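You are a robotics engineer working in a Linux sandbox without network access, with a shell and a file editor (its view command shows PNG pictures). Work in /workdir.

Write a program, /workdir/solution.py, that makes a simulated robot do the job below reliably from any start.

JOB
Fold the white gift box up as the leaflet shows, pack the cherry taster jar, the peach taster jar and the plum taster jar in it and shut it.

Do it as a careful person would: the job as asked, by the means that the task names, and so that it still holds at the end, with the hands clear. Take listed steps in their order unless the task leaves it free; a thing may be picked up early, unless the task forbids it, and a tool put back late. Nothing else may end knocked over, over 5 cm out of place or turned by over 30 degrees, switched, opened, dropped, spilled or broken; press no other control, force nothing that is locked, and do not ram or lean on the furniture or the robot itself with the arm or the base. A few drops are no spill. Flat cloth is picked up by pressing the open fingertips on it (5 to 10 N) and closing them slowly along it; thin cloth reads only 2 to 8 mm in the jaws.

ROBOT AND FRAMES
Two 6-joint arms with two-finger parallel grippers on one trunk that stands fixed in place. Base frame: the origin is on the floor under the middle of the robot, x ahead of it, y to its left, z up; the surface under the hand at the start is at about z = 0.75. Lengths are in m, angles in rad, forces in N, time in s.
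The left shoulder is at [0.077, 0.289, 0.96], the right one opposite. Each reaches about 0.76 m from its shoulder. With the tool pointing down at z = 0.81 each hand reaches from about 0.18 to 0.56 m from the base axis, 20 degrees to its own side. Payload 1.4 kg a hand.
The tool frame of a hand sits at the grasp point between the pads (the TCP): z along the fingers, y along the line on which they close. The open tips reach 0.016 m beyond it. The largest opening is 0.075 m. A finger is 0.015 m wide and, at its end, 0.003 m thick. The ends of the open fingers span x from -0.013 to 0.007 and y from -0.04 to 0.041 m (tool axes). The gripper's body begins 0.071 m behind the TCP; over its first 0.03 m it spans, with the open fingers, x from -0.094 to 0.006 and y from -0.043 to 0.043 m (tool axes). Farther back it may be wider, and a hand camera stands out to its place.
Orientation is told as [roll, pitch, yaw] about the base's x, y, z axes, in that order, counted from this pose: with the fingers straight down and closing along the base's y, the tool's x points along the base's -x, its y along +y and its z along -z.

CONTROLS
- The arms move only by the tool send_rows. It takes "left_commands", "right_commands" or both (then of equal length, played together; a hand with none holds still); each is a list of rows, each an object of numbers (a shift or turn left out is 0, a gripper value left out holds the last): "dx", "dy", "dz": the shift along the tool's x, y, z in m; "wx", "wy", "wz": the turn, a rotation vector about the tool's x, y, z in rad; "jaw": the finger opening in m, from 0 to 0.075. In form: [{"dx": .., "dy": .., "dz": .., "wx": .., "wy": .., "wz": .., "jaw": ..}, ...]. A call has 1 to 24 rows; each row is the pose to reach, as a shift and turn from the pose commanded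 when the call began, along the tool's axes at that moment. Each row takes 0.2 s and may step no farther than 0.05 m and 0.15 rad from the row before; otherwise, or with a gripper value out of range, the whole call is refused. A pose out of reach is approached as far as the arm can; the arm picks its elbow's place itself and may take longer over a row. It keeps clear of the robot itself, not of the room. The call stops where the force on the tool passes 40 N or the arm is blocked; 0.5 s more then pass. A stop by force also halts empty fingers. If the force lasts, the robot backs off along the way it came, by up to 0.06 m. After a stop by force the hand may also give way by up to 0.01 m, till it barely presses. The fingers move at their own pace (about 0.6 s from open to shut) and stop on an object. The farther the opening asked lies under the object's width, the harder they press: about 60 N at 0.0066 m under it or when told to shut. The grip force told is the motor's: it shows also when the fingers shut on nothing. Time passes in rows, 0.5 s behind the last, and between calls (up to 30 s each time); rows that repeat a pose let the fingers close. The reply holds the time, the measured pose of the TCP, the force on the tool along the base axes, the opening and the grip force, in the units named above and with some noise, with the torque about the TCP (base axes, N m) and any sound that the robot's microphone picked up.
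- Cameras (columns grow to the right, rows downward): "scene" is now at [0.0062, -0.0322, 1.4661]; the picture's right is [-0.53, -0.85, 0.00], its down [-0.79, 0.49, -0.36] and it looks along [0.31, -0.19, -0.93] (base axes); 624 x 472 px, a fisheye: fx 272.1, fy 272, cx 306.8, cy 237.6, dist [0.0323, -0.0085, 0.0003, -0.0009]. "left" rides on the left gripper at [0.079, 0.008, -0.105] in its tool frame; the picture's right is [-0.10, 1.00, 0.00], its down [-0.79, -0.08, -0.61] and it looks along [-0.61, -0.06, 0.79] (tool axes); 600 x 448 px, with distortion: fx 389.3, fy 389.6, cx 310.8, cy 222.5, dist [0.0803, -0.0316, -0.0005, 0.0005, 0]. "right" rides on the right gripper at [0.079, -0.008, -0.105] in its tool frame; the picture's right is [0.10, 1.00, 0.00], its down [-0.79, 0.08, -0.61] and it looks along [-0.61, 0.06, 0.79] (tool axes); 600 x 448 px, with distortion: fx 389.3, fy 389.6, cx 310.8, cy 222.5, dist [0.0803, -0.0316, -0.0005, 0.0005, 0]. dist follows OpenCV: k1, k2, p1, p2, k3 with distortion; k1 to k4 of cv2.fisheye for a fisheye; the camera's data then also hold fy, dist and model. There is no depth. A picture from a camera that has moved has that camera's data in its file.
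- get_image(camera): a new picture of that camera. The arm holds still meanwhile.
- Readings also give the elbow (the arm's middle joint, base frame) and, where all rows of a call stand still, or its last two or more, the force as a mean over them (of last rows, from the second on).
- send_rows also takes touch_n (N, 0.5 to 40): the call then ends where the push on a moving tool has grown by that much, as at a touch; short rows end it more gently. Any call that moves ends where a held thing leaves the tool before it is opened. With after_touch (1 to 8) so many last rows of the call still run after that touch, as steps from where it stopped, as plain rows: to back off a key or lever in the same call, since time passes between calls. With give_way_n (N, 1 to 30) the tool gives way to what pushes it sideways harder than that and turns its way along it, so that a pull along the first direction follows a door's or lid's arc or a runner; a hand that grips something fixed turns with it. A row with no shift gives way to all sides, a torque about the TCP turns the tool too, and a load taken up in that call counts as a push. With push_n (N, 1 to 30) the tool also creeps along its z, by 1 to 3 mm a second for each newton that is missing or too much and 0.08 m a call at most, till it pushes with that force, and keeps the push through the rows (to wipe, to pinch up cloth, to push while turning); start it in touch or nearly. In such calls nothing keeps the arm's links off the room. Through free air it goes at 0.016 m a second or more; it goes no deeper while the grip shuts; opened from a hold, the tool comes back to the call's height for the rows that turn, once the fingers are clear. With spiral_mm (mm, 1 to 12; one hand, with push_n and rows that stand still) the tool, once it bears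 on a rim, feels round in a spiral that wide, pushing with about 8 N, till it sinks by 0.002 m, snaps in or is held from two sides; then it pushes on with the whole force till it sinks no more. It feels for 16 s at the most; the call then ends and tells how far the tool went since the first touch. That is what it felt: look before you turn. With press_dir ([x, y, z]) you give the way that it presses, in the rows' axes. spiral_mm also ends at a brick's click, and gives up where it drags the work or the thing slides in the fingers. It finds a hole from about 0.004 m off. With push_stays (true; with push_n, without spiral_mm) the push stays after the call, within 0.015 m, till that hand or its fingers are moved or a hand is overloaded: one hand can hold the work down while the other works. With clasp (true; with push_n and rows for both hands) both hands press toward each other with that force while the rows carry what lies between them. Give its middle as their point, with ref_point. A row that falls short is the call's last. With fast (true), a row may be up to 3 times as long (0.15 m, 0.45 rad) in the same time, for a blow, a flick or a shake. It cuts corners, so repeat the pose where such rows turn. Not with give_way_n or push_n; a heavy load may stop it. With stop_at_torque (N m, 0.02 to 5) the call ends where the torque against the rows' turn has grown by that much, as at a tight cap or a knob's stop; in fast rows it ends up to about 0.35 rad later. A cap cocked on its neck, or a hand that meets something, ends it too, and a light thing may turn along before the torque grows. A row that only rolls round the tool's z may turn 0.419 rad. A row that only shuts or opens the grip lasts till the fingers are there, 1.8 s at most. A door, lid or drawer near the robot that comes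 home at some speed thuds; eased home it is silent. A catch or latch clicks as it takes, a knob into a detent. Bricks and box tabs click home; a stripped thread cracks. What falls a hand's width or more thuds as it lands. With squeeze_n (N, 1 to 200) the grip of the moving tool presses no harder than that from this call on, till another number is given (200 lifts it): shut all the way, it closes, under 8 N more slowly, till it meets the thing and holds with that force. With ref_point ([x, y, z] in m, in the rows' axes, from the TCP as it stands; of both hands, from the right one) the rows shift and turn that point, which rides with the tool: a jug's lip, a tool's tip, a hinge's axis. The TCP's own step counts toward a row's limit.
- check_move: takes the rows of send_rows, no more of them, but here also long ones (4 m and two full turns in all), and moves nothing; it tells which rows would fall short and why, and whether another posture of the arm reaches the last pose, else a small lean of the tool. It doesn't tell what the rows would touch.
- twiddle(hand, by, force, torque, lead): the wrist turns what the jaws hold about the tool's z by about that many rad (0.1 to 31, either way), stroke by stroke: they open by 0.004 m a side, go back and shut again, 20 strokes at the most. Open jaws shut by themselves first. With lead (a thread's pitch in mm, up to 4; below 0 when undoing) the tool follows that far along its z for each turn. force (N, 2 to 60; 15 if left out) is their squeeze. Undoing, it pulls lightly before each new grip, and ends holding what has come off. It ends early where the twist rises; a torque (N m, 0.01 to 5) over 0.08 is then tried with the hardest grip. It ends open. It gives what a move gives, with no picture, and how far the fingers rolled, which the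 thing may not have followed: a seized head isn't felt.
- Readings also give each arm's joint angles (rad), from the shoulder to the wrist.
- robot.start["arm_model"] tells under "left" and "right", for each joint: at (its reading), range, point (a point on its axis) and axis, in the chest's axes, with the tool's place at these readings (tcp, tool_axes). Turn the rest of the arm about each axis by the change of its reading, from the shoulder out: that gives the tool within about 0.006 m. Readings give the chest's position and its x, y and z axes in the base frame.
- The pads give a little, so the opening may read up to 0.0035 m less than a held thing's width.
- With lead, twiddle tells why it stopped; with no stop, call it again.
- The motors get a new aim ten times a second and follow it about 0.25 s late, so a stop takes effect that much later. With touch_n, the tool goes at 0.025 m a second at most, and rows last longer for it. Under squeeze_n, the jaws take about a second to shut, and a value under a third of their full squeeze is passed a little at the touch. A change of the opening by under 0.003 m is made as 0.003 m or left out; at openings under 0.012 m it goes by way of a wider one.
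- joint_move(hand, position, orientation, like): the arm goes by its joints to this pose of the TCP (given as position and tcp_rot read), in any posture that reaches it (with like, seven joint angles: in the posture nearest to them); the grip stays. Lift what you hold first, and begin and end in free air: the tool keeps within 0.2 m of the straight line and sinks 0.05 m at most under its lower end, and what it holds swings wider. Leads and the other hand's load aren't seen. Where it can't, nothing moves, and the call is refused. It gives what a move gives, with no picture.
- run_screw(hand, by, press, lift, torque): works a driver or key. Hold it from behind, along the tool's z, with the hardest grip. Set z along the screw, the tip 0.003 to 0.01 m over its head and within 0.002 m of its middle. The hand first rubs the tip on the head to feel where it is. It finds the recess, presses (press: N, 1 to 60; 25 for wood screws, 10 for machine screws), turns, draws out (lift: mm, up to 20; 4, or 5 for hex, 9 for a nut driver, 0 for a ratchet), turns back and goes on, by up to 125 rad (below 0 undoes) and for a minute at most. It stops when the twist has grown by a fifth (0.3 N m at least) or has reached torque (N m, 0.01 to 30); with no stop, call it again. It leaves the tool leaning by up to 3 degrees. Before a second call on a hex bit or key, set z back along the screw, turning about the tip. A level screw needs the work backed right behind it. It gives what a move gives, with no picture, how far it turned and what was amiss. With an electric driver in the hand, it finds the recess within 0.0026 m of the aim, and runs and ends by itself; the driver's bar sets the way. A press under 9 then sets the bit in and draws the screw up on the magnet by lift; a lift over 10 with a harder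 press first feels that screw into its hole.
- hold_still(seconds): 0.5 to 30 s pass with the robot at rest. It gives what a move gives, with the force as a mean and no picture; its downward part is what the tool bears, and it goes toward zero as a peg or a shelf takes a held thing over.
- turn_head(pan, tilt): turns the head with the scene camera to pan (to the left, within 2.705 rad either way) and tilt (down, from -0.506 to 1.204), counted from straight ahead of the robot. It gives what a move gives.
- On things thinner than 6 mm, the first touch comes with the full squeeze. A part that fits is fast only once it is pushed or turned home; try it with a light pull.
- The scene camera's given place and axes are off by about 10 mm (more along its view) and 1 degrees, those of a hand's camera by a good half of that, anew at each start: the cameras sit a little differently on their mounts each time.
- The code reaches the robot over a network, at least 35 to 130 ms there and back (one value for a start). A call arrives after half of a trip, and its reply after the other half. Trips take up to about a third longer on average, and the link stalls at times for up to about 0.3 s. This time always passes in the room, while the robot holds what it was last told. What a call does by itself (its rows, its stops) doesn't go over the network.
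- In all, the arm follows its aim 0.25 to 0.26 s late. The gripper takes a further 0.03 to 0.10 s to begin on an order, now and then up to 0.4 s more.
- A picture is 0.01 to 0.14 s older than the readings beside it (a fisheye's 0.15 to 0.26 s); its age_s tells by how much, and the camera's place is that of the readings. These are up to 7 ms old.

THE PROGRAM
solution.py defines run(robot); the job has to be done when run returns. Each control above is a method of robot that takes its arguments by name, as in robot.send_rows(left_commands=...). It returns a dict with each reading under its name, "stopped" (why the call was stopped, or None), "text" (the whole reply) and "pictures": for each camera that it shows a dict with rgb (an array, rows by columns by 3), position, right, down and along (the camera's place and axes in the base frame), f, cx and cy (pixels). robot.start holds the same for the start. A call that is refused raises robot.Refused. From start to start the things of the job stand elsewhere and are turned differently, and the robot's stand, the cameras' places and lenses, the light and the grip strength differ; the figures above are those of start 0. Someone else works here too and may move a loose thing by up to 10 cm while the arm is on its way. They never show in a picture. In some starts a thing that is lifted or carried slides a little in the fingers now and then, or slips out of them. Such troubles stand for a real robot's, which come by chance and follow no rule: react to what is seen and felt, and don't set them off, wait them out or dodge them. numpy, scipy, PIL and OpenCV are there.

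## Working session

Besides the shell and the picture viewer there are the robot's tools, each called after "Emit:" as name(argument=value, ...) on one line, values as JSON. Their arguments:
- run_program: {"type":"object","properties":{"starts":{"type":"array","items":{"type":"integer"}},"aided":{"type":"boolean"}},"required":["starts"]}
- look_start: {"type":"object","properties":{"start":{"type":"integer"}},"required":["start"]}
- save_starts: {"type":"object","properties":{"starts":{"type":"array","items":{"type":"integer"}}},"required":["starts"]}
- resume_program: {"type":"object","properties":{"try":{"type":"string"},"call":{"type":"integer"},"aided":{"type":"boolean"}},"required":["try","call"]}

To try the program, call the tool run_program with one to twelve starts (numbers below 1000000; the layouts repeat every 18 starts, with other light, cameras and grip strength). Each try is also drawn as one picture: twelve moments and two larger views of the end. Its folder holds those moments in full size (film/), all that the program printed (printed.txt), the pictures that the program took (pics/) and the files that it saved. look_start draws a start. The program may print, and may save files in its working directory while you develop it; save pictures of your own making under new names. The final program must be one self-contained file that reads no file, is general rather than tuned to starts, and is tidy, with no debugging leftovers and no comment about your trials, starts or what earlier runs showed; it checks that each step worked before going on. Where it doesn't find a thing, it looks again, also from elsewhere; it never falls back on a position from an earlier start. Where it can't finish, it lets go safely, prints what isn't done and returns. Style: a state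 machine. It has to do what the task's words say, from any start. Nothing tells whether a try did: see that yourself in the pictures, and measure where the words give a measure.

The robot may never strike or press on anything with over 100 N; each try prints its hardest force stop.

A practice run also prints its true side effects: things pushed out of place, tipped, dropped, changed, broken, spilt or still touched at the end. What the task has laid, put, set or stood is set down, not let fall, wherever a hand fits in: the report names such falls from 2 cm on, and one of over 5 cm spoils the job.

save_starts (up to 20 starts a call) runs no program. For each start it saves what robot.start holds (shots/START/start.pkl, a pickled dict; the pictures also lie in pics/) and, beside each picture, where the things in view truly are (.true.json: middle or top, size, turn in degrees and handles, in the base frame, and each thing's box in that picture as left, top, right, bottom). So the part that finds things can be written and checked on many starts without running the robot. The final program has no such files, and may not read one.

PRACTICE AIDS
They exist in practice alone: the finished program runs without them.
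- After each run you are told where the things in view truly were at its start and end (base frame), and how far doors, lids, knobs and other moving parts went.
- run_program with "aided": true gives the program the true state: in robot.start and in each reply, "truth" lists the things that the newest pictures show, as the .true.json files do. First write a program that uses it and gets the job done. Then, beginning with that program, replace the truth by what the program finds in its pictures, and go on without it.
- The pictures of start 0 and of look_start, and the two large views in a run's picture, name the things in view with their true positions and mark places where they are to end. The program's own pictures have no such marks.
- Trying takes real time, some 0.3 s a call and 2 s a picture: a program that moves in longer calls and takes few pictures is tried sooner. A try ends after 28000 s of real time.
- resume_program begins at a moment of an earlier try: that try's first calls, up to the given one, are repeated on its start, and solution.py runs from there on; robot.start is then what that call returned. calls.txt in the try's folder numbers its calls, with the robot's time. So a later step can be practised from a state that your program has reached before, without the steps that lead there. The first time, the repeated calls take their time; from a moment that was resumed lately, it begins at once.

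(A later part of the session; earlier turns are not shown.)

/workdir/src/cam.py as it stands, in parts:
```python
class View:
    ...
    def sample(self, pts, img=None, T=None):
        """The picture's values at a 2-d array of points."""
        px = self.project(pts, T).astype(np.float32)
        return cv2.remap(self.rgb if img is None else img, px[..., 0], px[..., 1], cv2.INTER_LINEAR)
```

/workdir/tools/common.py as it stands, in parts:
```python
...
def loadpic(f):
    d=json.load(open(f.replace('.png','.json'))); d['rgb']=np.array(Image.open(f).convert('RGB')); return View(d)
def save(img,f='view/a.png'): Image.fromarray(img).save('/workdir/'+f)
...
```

```bash
cd /workdir && ls && cat mk.sh && cat src/kin.py src/cam.py src/rig0.py src/dbg.py
```

```text
__pycache__
exp
last.sh
mk.sh
pics
runs
shots
solution.py
src
start0
tools
view
#!/bin/bash
cd /workdir; cat src/kin.py src/cam.py src/rig0.py src/dbg.py "$@" > solution.py; python3 -m py_compile solution.py
import numpy as np
import cv2
from scipy.spatial.transform import Rotation as Rot

DOWN = np.diag([-1.0, 1.0, -1.0])
EX, EY, EZ = np.eye(3)


def unit(v):
    v = np.asarray(v, float)
    return v / np.linalg.norm(v)


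def turn(vec):
    return cv2.Rodrigues(np.asarray(vec, float))[0]


def rotvec(R):
    return Rot.from_matrix(R).as_rotvec()


def pose(R, p):
    T = np.eye(4)
    T[:3, :3], T[:3, 3] = R, p
    return T


def inv(T):
    return pose(T[:3, :3].T, -T[:3, :3].T @ T[:3, 3])


def apply(T, pts):
    return np.asarray(pts, float) @ T[:3, :3].T + T[:3, 3]


def from_rpy(rpy):
    return Rot.from_euler("xyz", rpy).as_matrix() @ DOWN


def to_rpy(R):
    return Rot.from_matrix(R @ DOWN).as_euler("xyz")


def between(A, B, t):
    R = A[:3, :3] @ turn(t * rotvec(A[:3, :3].T @ B[:3, :3]))
    return pose(R, (1 - t) * A[:3, 3] + t * B[:3, 3])


def wrap(a):
    return (a + np.pi) % (2 * np.pi) - np.pi


class Chain:
    """Kinematics of one arm in the base frame: a yaw joint, three pitch joints, a side bend and a roll."""
    LIVE = [0, 1, 3, 4, 5, 6]

    def __init__(self, start, side):
        m = start["arm_model"][side]
        chest = pose(np.array(start["chest axes"]).T, start["chest position"])
        self.at = np.array(m["at"])[self.LIVE]
        self.lo, self.hi = np.array(m["range"])[self.LIVE].T
        self.point = P = apply(chest, np.array(m["point"])[self.LIVE])
        self.axis = np.array([unit(chest[:3, :3] @ m["axis"][i]) for i in self.LIVE])
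        self.tool = chest @ pose(Rot.from_matrix(np.array(m["tool_axes"]).T).as_matrix(), m["tcp"])
        wrist = P[5] + self.axis[5] * ((P[4] - P[5]) @ self.axis[5])
        self.wrist = apply(inv(self.tool), wrist)
        self.shoulder = np.linalg.norm(P[1, :2] - P[0, :2]), P[1, 2]
        self.links = [np.linalg.norm(d) for d in (P[2] - P[1], P[3] - P[2], wrist - P[3])]
        self.zero = self.angles(self.tool)[0]
        self.sign = np.array([np.sign(self.angles(self.forward(self.at + d)[0])[0][i] - self.zero[i])
                              for i, d in enumerate(0.02 * np.eye(6))])

    def forward(self, q):
        """Tool pose, and a point and the direction of each joint's axis."""
        R, p = np.eye(3), np.zeros(3)
        points, axes = np.empty((6, 3)), np.empty((6, 3))
        for i in range(6):
            points[i], axes[i] = R @ self.point[i] + p, R @ self.axis[i]
            R = R @ turn(self.axis[i] * (q[i] - self.at[i]))
            p = points[i] - R @ self.point[i]
        return pose(R, p) @ self.tool, points, axes

    def jacobian(self, q):
        T, points, axes = self.forward(q)
        return np.vstack([np.cross(axes, T[:3, 3] - points).T, axes.T])

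    def angles(self, T):
        """Geometric joint angles for one pose or a stack of poses, and the length of reach left over."""
        R = T[..., :3, :3]
        W = T[..., :3, 3] + R @ self.wrist
        dx, dy = W[..., 0] - self.point[0, 0], W[..., 1] - self.point[0, 1]
        yaw = np.arctan2(dy, dx)
        c, s = np.cos(yaw), np.sin(yaw)
        out = R[..., 0, :] * c[..., None] + R[..., 1, :] * s[..., None]
        side = R[..., 1, :] * c[..., None] - R[..., 0, :] * s[..., None]
        dip = np.arctan2(-R[..., 2, 2], out[..., 2])
        upper, fore, hand = self.links
        r = np.hypot(dx, dy) - hand * np.cos(dip) - self.shoulder[0]
        z = W[..., 2] + hand * np.sin(dip) - self.shoulder[1]
        span, aim = np.hypot(r, z), np.arctan2(-z, r)
        first = aim - np.arccos(np.clip((upper ** 2 + span ** 2 - fore ** 2) / (2 * upper * span), -1, 1))
        second = aim + np.arccos(np.clip((fore ** 2 + span ** 2 - upper ** 2) / (2 * fore * span), -1, 1))
        u = -out * np.sin(dip)[..., None] - R[..., 2, :] * np.cos(dip)[..., None]
        g = [yaw, first, second - first, dip - second, np.arcsin(np.clip(side[..., 2], -1, 1)),
             np.arctan2(u[..., 1], u[..., 0])]
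        return np.stack(g, -1), upper + fore - span

    def inverse(self, T):
        """Joint angles for the poses T and their least distance to a joint's end (negative: out of reach)."""
        g, spare = self.angles(np.asarray(T))
        middle = (self.lo + self.hi) / 2
        q = middle + wrap(self.at + self.sign * (g - self.zero) - middle)
        return q, np.minimum(np.minimum(q - self.lo, self.hi - q).min(-1), 10 * spare - 0.05)


class View:
    """A picture with its camera model."""

    def __init__(self, pic):
        self.rgb = pic["rgb"]
        R = np.array([pic["right"], pic["down"], pic["along"]], float).T
        self.T = pose(Rot.from_matrix(R).as_matrix(), pic["position"])
        self.f = np.array([pic["f"], pic.get("fy", pic["f"])], float)
        self.c = np.array([pic["cx"], pic["cy"]], float)
        self.k = np.r_[pic.get("dist", []), np.zeros(5)][:5]
        self.fisheye = pic.get("model") == "fisheye"
        self.size = np.array(self.rgb.shape[1::-1])

    def pixels(self, P):
        """Pixels of points given in the camera's own frame."""
        k = self.k
        if self.fisheye:
            r = np.hypot(P[..., 0], P[..., 1]) + 1e-12
            a = np.arctan2(r, P[..., 2])
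            s = a * a
            xy = P[..., :2] * (a * (1 + s * (k[0] + s * (k[1] + s * (k[2] + s * k[3])))) / r)[..., None]
        else:
            xy = P[..., :2] / np.maximum(P[..., 2:], 1e-3)
            x, y = xy[..., 0], xy[..., 1]
            s = np.minimum(x * x + y * y, 1.5)
            g = 1 + s * (k[0] + s * (k[1] + s * k[4]))
            xy = np.stack([x * g + 2 * k[2] * x * y + k[3] * (s + 2 * x * x),
                           y * g + k[2] * (s + 2 * y * y) + 2 * k[3] * x * y], -1)
        return xy * self.f + self.c

    def project(self, pts, T=None):
        return self.pixels(apply(inv(self.T if T is None else T), pts))

    def rays(self, px):
        """Unit rays through pixels, in the camera's own frame."""
        px = np.asarray(px, float).reshape(-1, 1, 2)
        K = np.array([[self.f[0], 0, self.c[0]], [0, self.f[1], self.c[1]], [0, 0, 1]])
        if self.fisheye:
            xy = cv2.fisheye.undistortPoints(px, K, self.k[:4].copy())
        else:
            xy = cv2.undistortPoints(px, K, self.k)
        d = np.c_[xy.reshape(-1, 2), np.ones(len(px))]
        return d / np.linalg.norm(d, axis=1, keepdims=True)

    def on_level(self, px, z, T=None):
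        """Where the rays through pixels meet the level z."""
        T = self.T if T is None else T
        d = self.rays(px) @ T[:3, :3].T
        return T[:3, 3] + d * ((z - T[2, 3]) / d[:, 2])[:, None]

    def sample(self, pts, img=None, T=None):
        """The picture's values at a 2-d array of points."""
        px = self.project(pts, T).astype(np.float32)
        return cv2.remap(self.rgb if img is None else img, px[..., 0], px[..., 1], cv2.INTER_LINEAR)


SIDES = ("left", "right")
TIP = 0.016


class Hand:
    def __init__(self, start, side):
        self.side = side
        self.chain = Chain(start, side)
        self.read(start)
        self.aim = self.now.copy()
        self.jaw = self.gap

    def read(self, r):
        s = self.side
        self.now = pose(from_rpy(r[s + "_tcp_rot"]), r[s + "_position"])
        self.force = np.array(r.get(s + "_mean force", r[s + "_ft_force"]))
        self.torque = np.array(r[s + "_ft_torque"])
        self.gap = r[s + "_finger_gap"]
        self.grip = r[s + "_finger_force"]
        self.q = np.array(r[s + "_joint angles"])[Chain.LIVE]


class Rig:
    def __init__(self, robot):
        self.robot = robot
        self.hands = {s: Hand(robot.start, s) for s in SIDES}
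        self.left, self.right = self.hands["left"], self.hands["right"]
        self.last = robot.start

    def take(self, r):
        self.last = r
        for h in self.hands.values():
            h.read(r)
        return r

    def jump(self, h, T):
        r = self.robot.joint_move(hand=h.side, position=[float(v) for v in T[:3, 3]],
                                  orientation=[float(v) for v in to_rpy(T[:3, :3])])
        h.aim = T.copy()
        return self.take(r)

    def rows(self, plan, **opts):
        """plan: hand -> list of (pose, jaw), at most 24."""
        args = {}
        for h, steps in plan.items():
            back = inv(h.aim)
            rows = []
            for T, jaw in steps:
                D = back @ T
                row = dict(zip(("dx", "dy", "dz", "wx", "wy", "wz"), map(float, np.r_[D[:3, 3], rotvec(D[:3, :3])])))
                if jaw is not None:
                    row["jaw"] = h.jaw = float(jaw)
                rows.append(row)
            args[h.side + "_commands"] = rows
        r = self.take(self.robot.send_rows(**args, **opts))
        for h, steps in plan.items():
            h.aim = h.now.copy() if r["stopped"] else steps[-1][0].copy()
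        return r

    def go(self, h, way, jaw=None, speed=0.12, spin=0.6, rest=0, **opts):
        way = [way] if isinstance(way, np.ndarray) and way.ndim == 2 else list(way)
        pts = [h.aim] + way
        cost = [max(np.linalg.norm(b[:3, 3] - a[:3, 3]) / (0.2 * speed),
                    np.linalg.norm(rotvec(a[:3, :3].T @ b[:3, :3])) / (0.2 * spin), 1e-6) for a, b in zip(pts, pts[1:])]
        s = np.r_[0, np.cumsum(cost)]
        n = max(1, int(np.ceil(s[-1])))
        steps = []
        for t in np.linspace(0, s[-1], n + 1)[1:]:
            i = min(np.searchsorted(s, t) - 1, len(cost) - 1)
            steps.append((between(pts[i], pts[i + 1], (t - s[i]) / cost[i]), jaw))
        steps += [steps[-1]] * rest
        m = h.chain.inverse(np.array([T for T, _ in steps]))[1].min()
        if m < 0.03:
            print('!! margin', h.side, round(m, 2))
        for i in range(0, len(steps), 24):
            r = self.rows({h: steps[i:i + 24]}, **opts)
            if r["stopped"]:
                break
        return r

    def look(self, camera):
        r = self.robot.get_image(camera=camera)
        self.lastpic = r
        return View(r["pictures"][camera])


def frame(z, x_hint):
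    z = unit(z)
    y = unit(np.cross(z, x_hint))
    return np.array([np.cross(y, z), y, z]).T


def at(R, p, point=(0, 0, TIP)):
    return pose(R, np.asarray(p, float) - R @ np.asarray(point, float))


def shifted(T, d):
    return pose(T[:3, :3], T[:3, 3] + d)


STIFF = np.array([80.0, 80, 80, 10, 10, 10])


def pressed(h, T, F, point=(0, 0, TIP)):
    """The aim that makes the soft arm push with force F while the tool stands at T."""
    q = h.chain.inverse(T)[0]
    J = h.chain.jacobian(q)
    tau = J.T @ np.r_[F, np.cross(T[:3, :3] @ point, F)]
    return h.chain.forward(q + tau / STIFF)[0] @ inv(h.chain.forward(q)[0]) @ T


def push_of(h):
    """The force that the tip exerts, from how far the joints trail their aims."""
    q = h.chain.inverse(h.now)[0]
    J = h.chain.jacobian(q)
    Jp = J[:3] + np.cross(J[3:].T, h.now[:3, 2] * TIP).T
    w = 1 / np.array([0.6, 0.8, 0.6, 0.1, 0.1, 0.1])
    return np.linalg.lstsq(Jp.T * w[:, None], STIFF * (h.chain.inverse(h.aim)[0] - q) * w, rcond=None)[0]


np.set_printoptions(precision=3, suppress=True, linewidth=220)
SHORT = {'front wall': 'F', 'back wall': 'B', 'lid': 'LID', 'tuck flap': 'TK'}
for _s, _l in (('left', 'l'), ('right', 'r')):
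    SHORT.update({_s + ' front ear': _l + 'fe', _s + ' back ear': _l + 'be', _s + ' outer wall': _l + 'O', _s + ' wall top': _l + 'T', _s + ' inner wall': _l + 'I', _s + ' lid wing': _l + 'W'})
TRUE = {}


def truth(r):
    cur = {}
    tr = r.get('truth') or []
    for t in (tr['things'] if isinstance(tr, dict) else tr):
        n = t['name'].replace('white gift box', '').strip()
        cur[SHORT.get(n, n or 'box')] = t
    TRUE.update(cur)
    return cur


def angles(r):
    cur = truth(r)
    b = cur.get('box')
    s = ' '.join('%s=%d' % (k, cur[k]['now']) for k in SHORT.values() if k in cur and abs(cur[k]['now']) > 0.9)
    return s + (' box(%.3f %.3f %.3f y%d t%d)' % (*b['centre'], b['yaw'], b['tilt']) if b else '')


def true_box():
    b = TRUE['box']
    return pose(turn([0, 0, np.radians(b['yaw'])]), [b['centre'][0], b['centre'][1], 0.75])


def note(rig, tag, h=None, B=None):
    r = rig.last
    s = ''
    if h is not None:
        Bi = np.eye(4) if B is None else inv(B)
        s = 'tip %s push %s F %s' % (np.round(apply(Bi @ h.now, [0, 0, TIP]) * 1000, 1), np.round(Bi[:3, :3] @ push_of(h), 1), np.round(-Bi[:3, :3] @ h.force).astype(int))
    extra = [l for l in r['text'].split('\n') if l and not l.startswith(('stops so', 'left_', 'right_', 'clock', 'chest', 'head', 'left joints', 'right joints'))]
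    a = angles(r)
    box = a[a.find(' box('):]
    if box == TRUE.get('lastbox'):
        a = a[:a.find(' box(')]
    TRUE['lastbox'] = box
    record(rig, tag)
    print('%5.1f %s %s | %s %s' % (r['clock'], tag, s, a, ' '.join(extra)[:260]))


LOG = []


def record(rig, tag=''):
    LOG.append(dict(tag=tag, clock=rig.last['clock'], truth=truth(rig.last), **{s: dict(aim=h.aim.copy(), now=h.now.copy(), q=h.q.copy(), F=h.force, M=h.torque, gap=h.gap, grip=h.grip) for s, h in rig.hands.items()}))


def dump():
    import pickle
    pickle.dump(LOG, open('log.pkl', 'wb'))
```

```bash
cd /workdir && cat exp/e5.py && ls runs && ls runs/014*/ runs/014*/pics && cat runs/014*/printed.txt | head -80; cat tools/montage.py tools/common.py
```

```text
def run(robot):
    rig=Rig(robot); L,R=rig.left,rig.right
    rig.take(robot.turn_head(pan=0.4,tilt=1.2))
    truth(robot.start)
    B=true_box(); Rb=B[:3,:3]
    P=lambda x,y,z: apply(B,np.array([x,y,z])/1000)
    for name,hinge,out,length,hint in (('front',[-45,-51.5,3],[0,-1,0],61,[-1,0,0]),):
        out=np.array(out,float); hinge=np.array(hinge); ax=Rb@np.cross(out,EZ)
        R0=Rb@frame(-EZ,hint); s=np.sign(R0[:,1]@(Rb@out))
        A=P(*(hinge-out*7))
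        T=at(turn(ax*np.radians(-2.3))@R0,A,[0,-s*0.0375,TIP])
        rig.jump(L,shifted(T,[0,0,0.06])); rig.go(L,shifted(T,[0,0,0.012]),jaw=0.075); rig.look('left')
        rig.go(L,[T,pressed(L,T,[0,0,-15])],speed=0.05,rest=1); note(rig,'down',L,B)
        T0=L.now.copy(); print('tilt',np.degrees(rotvec(T0[:3,:3]@R0.T)@ax))
        A=apply(T0,[0,-s*0.0375,TIP])
        def hand(a,gap):
            return at(turn(ax*np.radians(a))@T0[:3,:3],A,[0,-s*gap/2,TIP])
        rig.go(L,pressed(L,hand(0,0.07),[0,0,-15],[0,-s*0.02,TIP]),jaw=0.055,squeeze_n=6,rest=4); note(rig,'squeeze %.4f %.1f'%(L.gap,L.grip),L,B)
        rig.look('left'); gap=L.gap; A=apply(L.now,[0,-s*gap/2,TIP])
        for a in (10,20,35,48):
            rig.go(L,pressed(L,hand(a,gap),[0,0,-12],[0,-s*gap/2,TIP]),spin=0.5); note(rig,'turn %d %.4f %.1f'%(a,L.gap,L.grip),L,B)
        rig.look('left')
        rig.go(L,pressed(L,hand(48,0.075),[0,0,-6],[0,-s*0.0375,TIP]),jaw=0.075,rest=2,squeeze_n=200); note(rig,'open',L,B)
        rig.go(L,[shifted(hand(40,0.075),[0,0,0.03]),shifted(hand(0,0.075),[0,0,0.08])]); note(rig,'up',L,B)
        RR=Rb@frame([-0.6,0.0,-1],[1,0,0])
        T=at(RR,P(75,35,3))
        rig.go(L,shifted(L.aim,Rb@[-0.03,-0.02,0]),jaw=0)
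        rig.jump(R,shifted(T,[0,0,0.08])); rig.go(R,shifted(T,[0,0,0.015]),jaw=0)
        rig.go(R,[T,pressed(R,T,[0,0,-8])],speed=0.08,rest=1); note(rig,'hold',R,B)
        rig.look('scene'); truth(rig.lastpic); B=true_box()
        RL=Rb@frame(-out*0.3-EZ,hint); hinge[0]=-70
        def tipat(r,a,dz=0):
            a=np.radians(a); return at(RL,P(*(hinge+r*(out*np.cos(a)+EZ*np.sin(a))+EZ*dz)))
        rig.go(L,[tipat(length+15,0,60),tipat(length+15,0,1)]); note(rig,'low',L,B)
        for top in (60,90,120):
            rig.go(L,[tipat(length-12,a) for a in np.linspace(0,top,8)],speed=0.1,rest=1); note(rig,'fold %d'%top,L,B)
            rig.go(L,[tipat(length-12,a) for a in np.linspace(top,10,8)],speed=0.15,rest=1); note(rig,'off',L,B)
        rig.take(robot.hold_still(seconds=5)); note(rig,'later')
        rig.look('left')
    dump()
002_start1
003_start1
004_start16
005_start16
006_start16
007_start14
008_start10
009_start14
010_start1
011_start1
012_start1
013_start1
014_start15
runs/014_start15/:
calls.txt
film
film.png
log.pkl
pics
printed.txt
solution.py

runs/014_start15/pics:
000_left.json
000_left.png
000_right.json
000_right.png
000_scene.json
000_scene.png
004_left.json
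004_left.png
008_left.json
008_left.png
014_left.json
014_left.png
022_scene.json
022_scene.png
033_left.json
033_left.png
  6.3 down tip [-41.6 -86.6  -0.8] push [ -0.7   0.4 -14.7] F [ -1  -5 -13] |  box(0.421 0.098 0.751 y-106 t0) 
tilt -1.0297737217334728
  8.4 squeeze 0.0658 3.7 tip [-42.  -88.6  -1.5] push [ -0.   -0.7 -15.4] F [  0   1 -16] |  box(0.419 0.098 0.752 y-106 t0) 
  9.5 turn 10 0.0554 0.0 tip [-42.6 -85.    3.6] push [  0.6  -1.9 -11.5] F [ -1   2 -13] |  box(0.418 0.098 0.752 y-106 t0) 
 10.5 turn 20 0.0554 0.0 tip [-42.5 -83.4   9.8] push [  0.4  -1.8 -11.6] F [  0   5 -11] |  
 11.5 turn 35 0.0551 0.1 tip [-41.8 -79.1  18.3] push [ -0.1  -2.  -12.5] F [ -1   6 -12] |  
!! margin left -0.13
 12.5 turn 48 0.0536 0.1 tip [-39.9 -65.6  20.2] push [2.  2.6 1.8] F [  4  24 -20] |  box(0.429 0.095 0.751 y-105 t0) left hand out of reach, approached as far as the arm can: row 2 (row 2: joint 4 at its end (1 is at the shoulder); short by 0.005 m and 0.052 rad)
!! margin left -0.21
 13.4 open tip [-38.2 -65.8  25.6] push [0.9 0.8 5.1] F [  1  11 -19] |  box(0.438 0.092 0.752 y-104 t0) left hand out of reach, approached as far as the arm can: row 1 (row 1: joint 4 at its end (1 is at the shoulder); short by 0.009 m and 0.017 rad)
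!! margin left -0.16
 15.8 up tip [-43.4 -94.5  51.4] push [  4.5 -12.9  37.1] F [-1 -4  2] |  box(0.424 0.101 0.752 y-104 t0) 
 20.7 hold tip [76.6 34.1  4.1] push [-0.7  0.  -8.7] F [-3  4 -9] |  box(0.424 0.101 0.751 y-104 t0) 
 22.5 low tip [ -69.8 -123.    -3.3] push [0. 0. 0.] F [-1  0  0] |  box(0.425 0.101 0.752 y-104 t0) stopped in row 5 (left hand): the force on the tool passed its limit at 44 N (the readings are from after the stop); the commanded pose is now the measured one
 24.1 fold 60 tip [-70.6 -75.9  43.3] push [-0.1 -1.5  3.8] F [-1  1  0] |  
 25.3 off tip [-68.1 -97.   12.9] push [-1.1  0.2  0.2] F [ 0  0 -1] |  
 27.1 fold 90 tip [-70.  -50.9  52.3] push [-0.5 -0.6  1.6] F [0 2 0] |  
 28.5 off tip [-69.6 -96.1  13. ] push [-0.8 -0.4  1.4] F [0 0 0] |  
 30.5 fold 120 tip [-69.3 -27.3  46. ] push [-0.6 -0.4  1. ] F [0 2 0] |  
 32.1 off tip [-67.1 -98.3  11.8] push [-1.  -0.2  1. ] F [ 0  0 -1] |  
 37.7 later  |  
import sys
from PIL import Image, ImageDraw
def montage(files,out,cols=3,scale=1.0,rot=0,crop=None):
    ims=[]
    for f in files:
        im=Image.open(f).convert('RGB')
        if crop: im=im.crop(crop)
        if rot: im=im.rotate(rot)
        if scale!=1: im=im.resize((int(im.width*scale),int(im.height*scale)),Image.LANCZOS)
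        ImageDraw.Draw(im).text((3,3),f.split('/')[-1],fill=(0,255,0))
        ims.append(im)
    w=max(i.width for i in ims);h=max(i.height for i in ims)
    cols=min(cols,len(ims)); rows=(len(ims)+cols-1)//cols
    M=Image.new('RGB',(w*cols,h*rows))
    for i,im in enumerate(ims): M.paste(im,(w*(i%cols),h*(i//cols)))
    M.save(out)
if __name__=='__main__':
    import argparse
    a=argparse.ArgumentParser(); a.add_argument('files',nargs='+'); a.add_argument('-o',default='view/a.png'); a.add_argument('-c',type=int,default=3); a.add_argument('-s',type=float,default=1); a.add_argument('-r',type=int,default=0); a.add_argument('--crop',type=int,nargs=4)
    a=a.parse_args(); montage(a.files,a.o,a.c,a.s,a.r,a.crop)
import sys,pickle,json,glob,os
sys.path.insert(0,'/workdir/src'); sys.path.insert(0,'/workdir/tools')
from kin import *
np.set_printoptions(precision=3,suppress=True,linewidth=200)
def start(s): return pickle.load(open(f'/workdir/shots/{s}/start.pkl','rb'))
exec(open('/workdir/src/cam.py').read())
from PIL import Image
def loadpic(f):
    d=json.load(open(f.replace('.png','.json'))); d['rgb']=np.array(Image.open(f).convert('RGB')); return View(d)
def save(img,f='view/a.png'): Image.fromarray(img).save('/workdir/'+f)
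def gridlines(im,u,v,step=0.01,lab=2):
    for a in np.arange(np.ceil(min(u[0],u[-1])/step),max(u[0],u[-1])/step):
        x=int(np.argmin(abs(u-a*step))); im[:,x]=im[:,x]*0.6+np.array([0,100,0])
        if a%lab==0: cv2.putText(im,'%d'%round(a*step*1000),(x+2,12),0,0.4,(255,255,0))
    for a in np.arange(np.ceil(min(v[0],v[-1])/step),max(v[0],v[-1])/step):
        x=int(np.argmin(abs(v-a*step))); im[x]=im[x]*0.6+np.array([0,100,0])
        if a%lab==0: cv2.putText(im,'%d'%round(a*step*1000),(2,x-2),0,0.4,(255,255,0))
    return im
```

View /workdir/view/a.png

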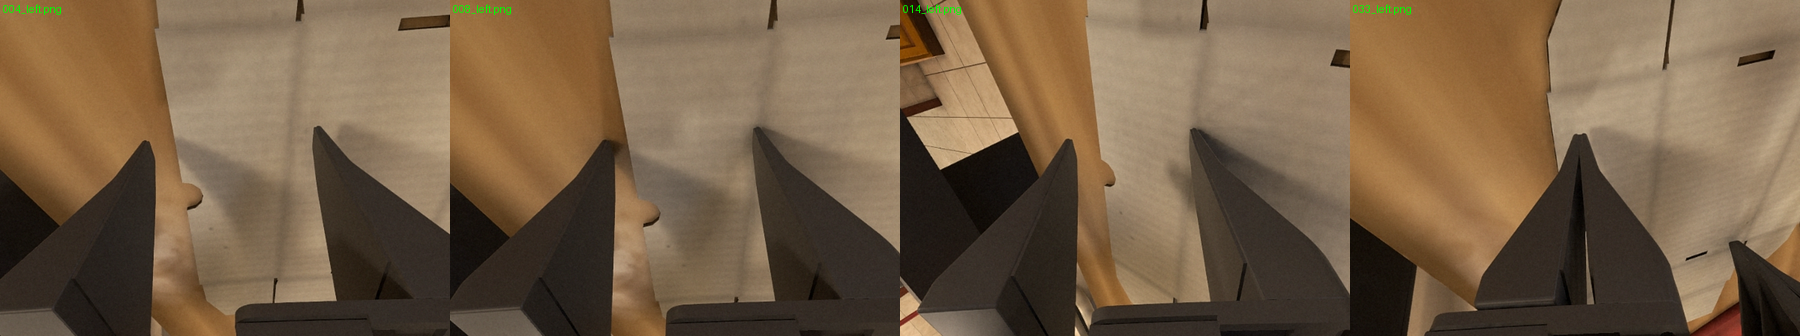

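```bash
cd /workdir && ls shots/0 shots/0/pics; python3 - <<'E'
import json,glob
d=json.load(open(glob.glob('shots/3/pics/*scene*.true.json')[0]))
tr=d['things'] if isinstance(d,dict) else d
print([k for k in d] if isinstance(d,dict) else '')
for t in tr:
    if 'wall' in t['name'] or 'ear' in t['name'] or 'wing' in t['name']: continue
    print(t)
E
cat exp/e4.py; cat tools/outline.py
```

```text
shots/0:
pics
start.pkl

shots/0/pics:
000_left.json
000_left.png
000_left.true.json
000_right.json
000_right.png
000_right.true.json
000_scene.json
000_scene.png
000_scene.true.json
['time_s', 'things']
{'name': 'white gift box', 'centre': [0.393, 0.142, 0.751], 'size': [0.186, 0.103, 0.003], 'yaw': -56.0, 'tilt': 0, 'foot_top_z': [0.75, 0.753], 'box': [302, 183, 368, 219]}
{'name': 'cherry taster jar', 'centre': [0.543, -0.19, 0.773], 'size': [0.042, 0.042, 0.038], 'yaw': 86.0, 'tilt': 0, 'foot_top_z': [0.754, 0.792], 'box': [440, 197, 457, 215]}
{'name': 'white gift box inside', 'top': [0.396, 0.145, 0.753], 'size': [0.142, 0.076], 'yaw': -56.0}
{'name': 'peach taster jar', 'centre': [0.463, -0.185, 0.773], 'size': [0.042, 0.042, 0.038], 'yaw': 86.0, 'tilt': 0, 'foot_top_z': [0.754, 0.792], 'box': [432, 216, 450, 234]}
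{'name': 'plum taster jar', 'centre': [0.383, -0.18, 0.773], 'size': [0.042, 0.042, 0.038], 'yaw': 86.0, 'tilt': 0, 'foot_top_z': [0.754, 0.792], 'box': [423, 239, 441, 256]}
def run(robot):
    rig=Rig(robot); L,R=rig.left,rig.right
    rig.take(robot.turn_head(pan=0.4,tilt=1.2))
    truth(robot.start)
    B=true_box(); Rb=B[:3,:3]
    P=lambda x,y,z: apply(B,np.array([x,y,z])/1000)
    rig.jump(L,pose(from_rpy([0,0,0]),[0.28,0.40,0.95]))
    RR=Rb@frame([-0.8,0.1,-1],[1,0,0])
    T=at(RR,P(70,10,3))
    rig.jump(R,shifted(T,[0,0,0.08])); rig.go(R,shifted(T,[0,0,0.015]),jaw=0)
    rig.go(R,[T,pressed(R,T,[0,0,-22])],speed=0.05,rest=1); note(rig,'hold',R,B)
    for name,hinge,out,length,hint in (('ear',[-90,-78,1.5],[-1,0,0],47,[0,-1,0]),('front',[-45,-51.5,1.5],[0,-1,0],61,[-1,0,0])):
        out=np.array(out,float); hinge=np.array(hinge)
        RL=Rb@frame(-out*0.35-EZ,hint); jaw=0.03
        pt=np.array([0,-np.sign(RL[2,1])*jaw/2,TIP])
        def tipat(r,a,dz=0,pt=pt):
            a=np.radians(a); return at(RL,P(*(hinge+r*(out*np.cos(a)+EZ*np.sin(a))+EZ*dz)),pt)
        rad=lambda a: Rb@(out*np.cos(np.radians(a))+EZ*np.sin(np.radians(a)))
        T=tipat(length+10,0,-1.5)
        rig.jump(L,shifted(T,[0,0,0.08])); rig.go(L,shifted(T,[0,0,0.015]),jaw=jaw); rig.look('scene'); rig.look('left')
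        rig.go(L,[T,pressed(L,T,[0,0,-2.5],pt)],speed=0.05,rest=1); note(rig,'down',L,B)
        rig.go(L,[shifted(tipat(length-8,0,-1.5),[0,0,-0.003])],speed=0.03,rest=1); note(rig,'slide',L,B)
        T=tipat(length,0,-1.5)
        rig.go(L,[pressed(L,T,-2*EZ-10*rad(0),pt)],speed=0.03,rest=1); note(rig,'edge',L,B)
        rig.look('left')
        for a in (0,10,20,35,50):
            rig.go(L,pressed(L,tipat(length,a,-1.5),-(10-a*0.08)*rad(a),pt),speed=0.04,rest=1); note(rig,'lift %d'%a,L,B)
        rig.look('left')
        rig.go(L,tipat(length+45,30),speed=0.05,rest=1); note(rig,'off',L,B)
        z=np.array([0,0,TIP])
        rig.go(L,tipat(length+10,5,0,z),jaw=0,speed=0.05,rest=1); note(rig,'low',L,B)
        for top in (60,90,120,150) if name=='ear' else (60,90,120):
            rig.go(L,[tipat(length-18,a,0,z) for a in np.linspace(10,top,8)],speed=0.05,rest=1); note(rig,'fold %d'%top,L,B)
            rig.go(L,[tipat(length-18,a,0,z) for a in np.linspace(top,20,8)]+[tipat(length+5,10,0,z)],speed=0.08,rest=1); note(rig,'off',L,B)
        rig.take(robot.hold_still(seconds=10)); note(rig,'later')
        rig.look('scene');rig.look('left')
        rig.go(L,shifted(L.aim,[0,0,0.08]))
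    dump()
import sys; sys.path.insert(0,'/workdir/tools')
from common import *
from scipy.optimize import least_squares
from scipy.ndimage import map_coordinates
d='runs/010_start1'; fs=sorted(glob.glob(d+'/pics/*_left.png'))[1:12]
B=pose(turn([0,0,np.radians(-102)]),[0.388,0.21,0.753])
half=np.array([(10,-112),(88,-112.5),(88,-110.5),(110,-109),(135,-95),(135,-58.5),(131,-54.5),(100,-52),(154,-51.5),(154,-48),(219,-45),(219,-9),(219,9),(219,45),(154,48),(154,51.5),(100,52),(131,54.5),(135,58.5),(135,95),(110,109),(88,110.5),(82,114),(100,121),(112,135),(127,160),(127,188),(82,207),(81,211.4),(75,211.4),(74,246),(68,260),(55,266),(0,266)],float)
use=[0,2,3,4,7,9,10,12,13,15,18,19,20,22,23,24,25,26,29,30,31,32]
def segs(H):
    S=[]
    for i in use:
        for m in (1,-1):
            a,b=H[i]*[m,1],H[i+1]*[m,1]; n=np.array([b[1]-a[1],a[0]-b[0]])*m; L=np.linalg.norm(n); n/=L
            for t in np.linspace(0,1,max(3,int(L/4)+2))[1:-1]: S.append((i,m,t,*n))
    return np.array(S)
S=segs(half); I=S[:,0].astype(int)
def pts(H):
    p=(H[I]*(1-S[:,2:3])+H[I+1]*S[:,2:3])*np.c_[S[:,1],np.ones(len(S))]; return np.c_[p/1000,np.zeros(len(S))]
views=[loadpic(f) for f in fs]
def camT(v,x): 
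    T=inv(B)@v.T; return T@pose(turn(x[:3]),x[3:])
X=np.zeros((len(views),6)); H=half.copy()
N=np.c_[S[:,3:5],np.zeros(len(S))]
for it,rng in enumerate([25,18,10,6,4,3,3]):
    obs=[]
    for v,x in zip(views,X):
        img=cv2.GaussianBlur(v.rgb[...,2].astype(np.float32),(0,0),0.8); dark=cv2.dilate((v.rgb.max(2)<65).astype(np.uint8),np.ones((3,3))); dark=cv2.dilate(cv2.erode(dark,np.ones((9,9))),np.ones((19,19)))
        T=camT(v,x); p=v.project(pts(H),T); tang=v.project(pts(H)+0.001*np.c_[-N[:,1],N[:,0],N[:,2]],T)-p
        n=np.c_[tang[:,1],-tang[:,0]]; n/=np.linalg.norm(n,axis=1,keepdims=True); n*=np.sign(((v.project(pts(H)+0.001*N,T)-p)*n).sum(1))[:,None]
        s=np.arange(-rng,rng+.1,0.25); q=p[:,None]+n[:,None]*s[None,:,None]
        pr=map_coordinates(img,[q[...,1],q[...,0]],order=1,mode='nearest'); dk=map_coordinates(dark,[q[...,1],q[...,0]],order=0,cval=1).max(1)
        g=pr[:,:-4]-pr[:,4:]; k=g.argmax(1); ok=(g.max(1)>8)&(dk==0)&(k>0)&(k<g.shape[1]-1)
        obs.append((ok,p+n*s[k+2][:,None],n))
    free=it>=2
    def res(z):
        Xs=z[:X.size].reshape(-1,6); Hs=half+z[X.size:].reshape(-1,2)*free; P=pts(Hs); r=[]
        for v,x,(ok,t,n) in zip(views,Xs,obs):
            r.append(((v.project(P[ok],camT(v,x))-t[ok])*n[ok]).sum(1)); r.append(x/np.r_[[0.05]*3,[0.01]*3])
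        r.append(z[X.size:]/4); r.append([(Hs[0,1]+112.4)*20,(Hs[-1,1]-266.5)*20,(Hs[1,1]+112.4)*20])
        return np.concatenate(r)
    z=least_squares(res,np.r_[X.ravel(),(H-half).ravel()],loss='soft_l1',x_scale=np.r_[np.full(X.size,0.01),np.ones(H.size)],max_nfev=15); X=z.x[:X.size].reshape(-1,6); H=half+z.x[X.size:].reshape(-1,2)*free
    print(it,np.median(abs(z.fun)),[o[0].sum() for o in obs])
print(np.round(H,1).tolist())
for v,x in zip(views,X):
    Tt=camT(v,x); Tr=camT(v,0*x); tip=np.array([0.061*0+0,0,0]); 
    CAM=pose(np.array([[-.1,1,0],[-.79,-.08,-.61],[-.61,-.06,.79]]).T,[0.079,0.008,-0.105]); tp=apply(inv(CAM),[0,0,0.016])
    print('rot',np.degrees(rotvec(Tt[:3,:3]@Tr[:3,:3].T)).round(1),'cam',np.round(1000*(Tt[:3,3]-Tr[:3,3]),1),'tip',np.round(1000*(apply(Tt,tp)-apply(Tr,tp)),1))
u=np.arange(0.0,0.23,0.0003); w=np.arange(0.275,-0.12,-0.0003); U,W=np.meshgrid(u,w); acc=0;ws=0
for v,x in zip(views,X):
    dark=cv2.dilate((v.rgb.max(2)<65).astype(np.uint8),np.ones((3,3))); m=1-cv2.dilate(cv2.erode(dark,np.ones((9,9))),np.ones((19,19))).astype(np.float32); m[:3]=m[-3:]=0;m[:,:3]=m[:,-3:]=0
    for sx in (1,-1):
        G=np.stack([U*sx,W,0*U],-1); T=camT(v,x); wt=v.sample(G,m,T)/np.linalg.norm(G-T[:3,3],axis=-1)**10*(apply(inv(T),G)[...,2]>0.08)
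        acc=acc+v.sample(G,T=T)*wt[...,None]; ws=ws+wt
im=np.clip(1.3*acc/(ws[...,None]+1e-9),0,255).astype(np.uint8); save(gridlines(im,u,w,0.01,2))
```

```bash
cd /workdir && cat > tools/plan_view.py <<'E'
import sys; sys.path.insert(0,'/workdir/tools')
from common import *
xs=np.arange(0.85,0.0,-0.0028); ys=np.arange(0.62,-0.5,-0.0028); Y,X=np.meshgrid(ys,xs)
G=np.stack([X,Y,0*X+0.752],-1); ims=[]
for s in range(18):
    v=loadpic(f'shots/{s}/pics/000_scene.png'); im=v.sample(G).copy()
    P=lambda x,y:(int((0.62-y)/0.0028),int((0.85-x)/0.0028))
    for y in (0.3,-0.3): cv2.circle(im,P(0.06,y),int(0.47/0.0028),(0,255,0),1)
    cv2.line(im,P(0.145,0.4),P(0.145,-0.4),(0,255,255),1)
    cv2.putText(im,str(s),(3,18),0,0.6,(255,255,0),2); ims.append(im)
save(np.vstack([np.hstack(ims[i:i+5]+[0*ims[0]]*(5-len(ims[i:i+5]))) for i in range(0,18,5)]))
E
python3 tools/plan_view.py
```

```text
(no output)
```

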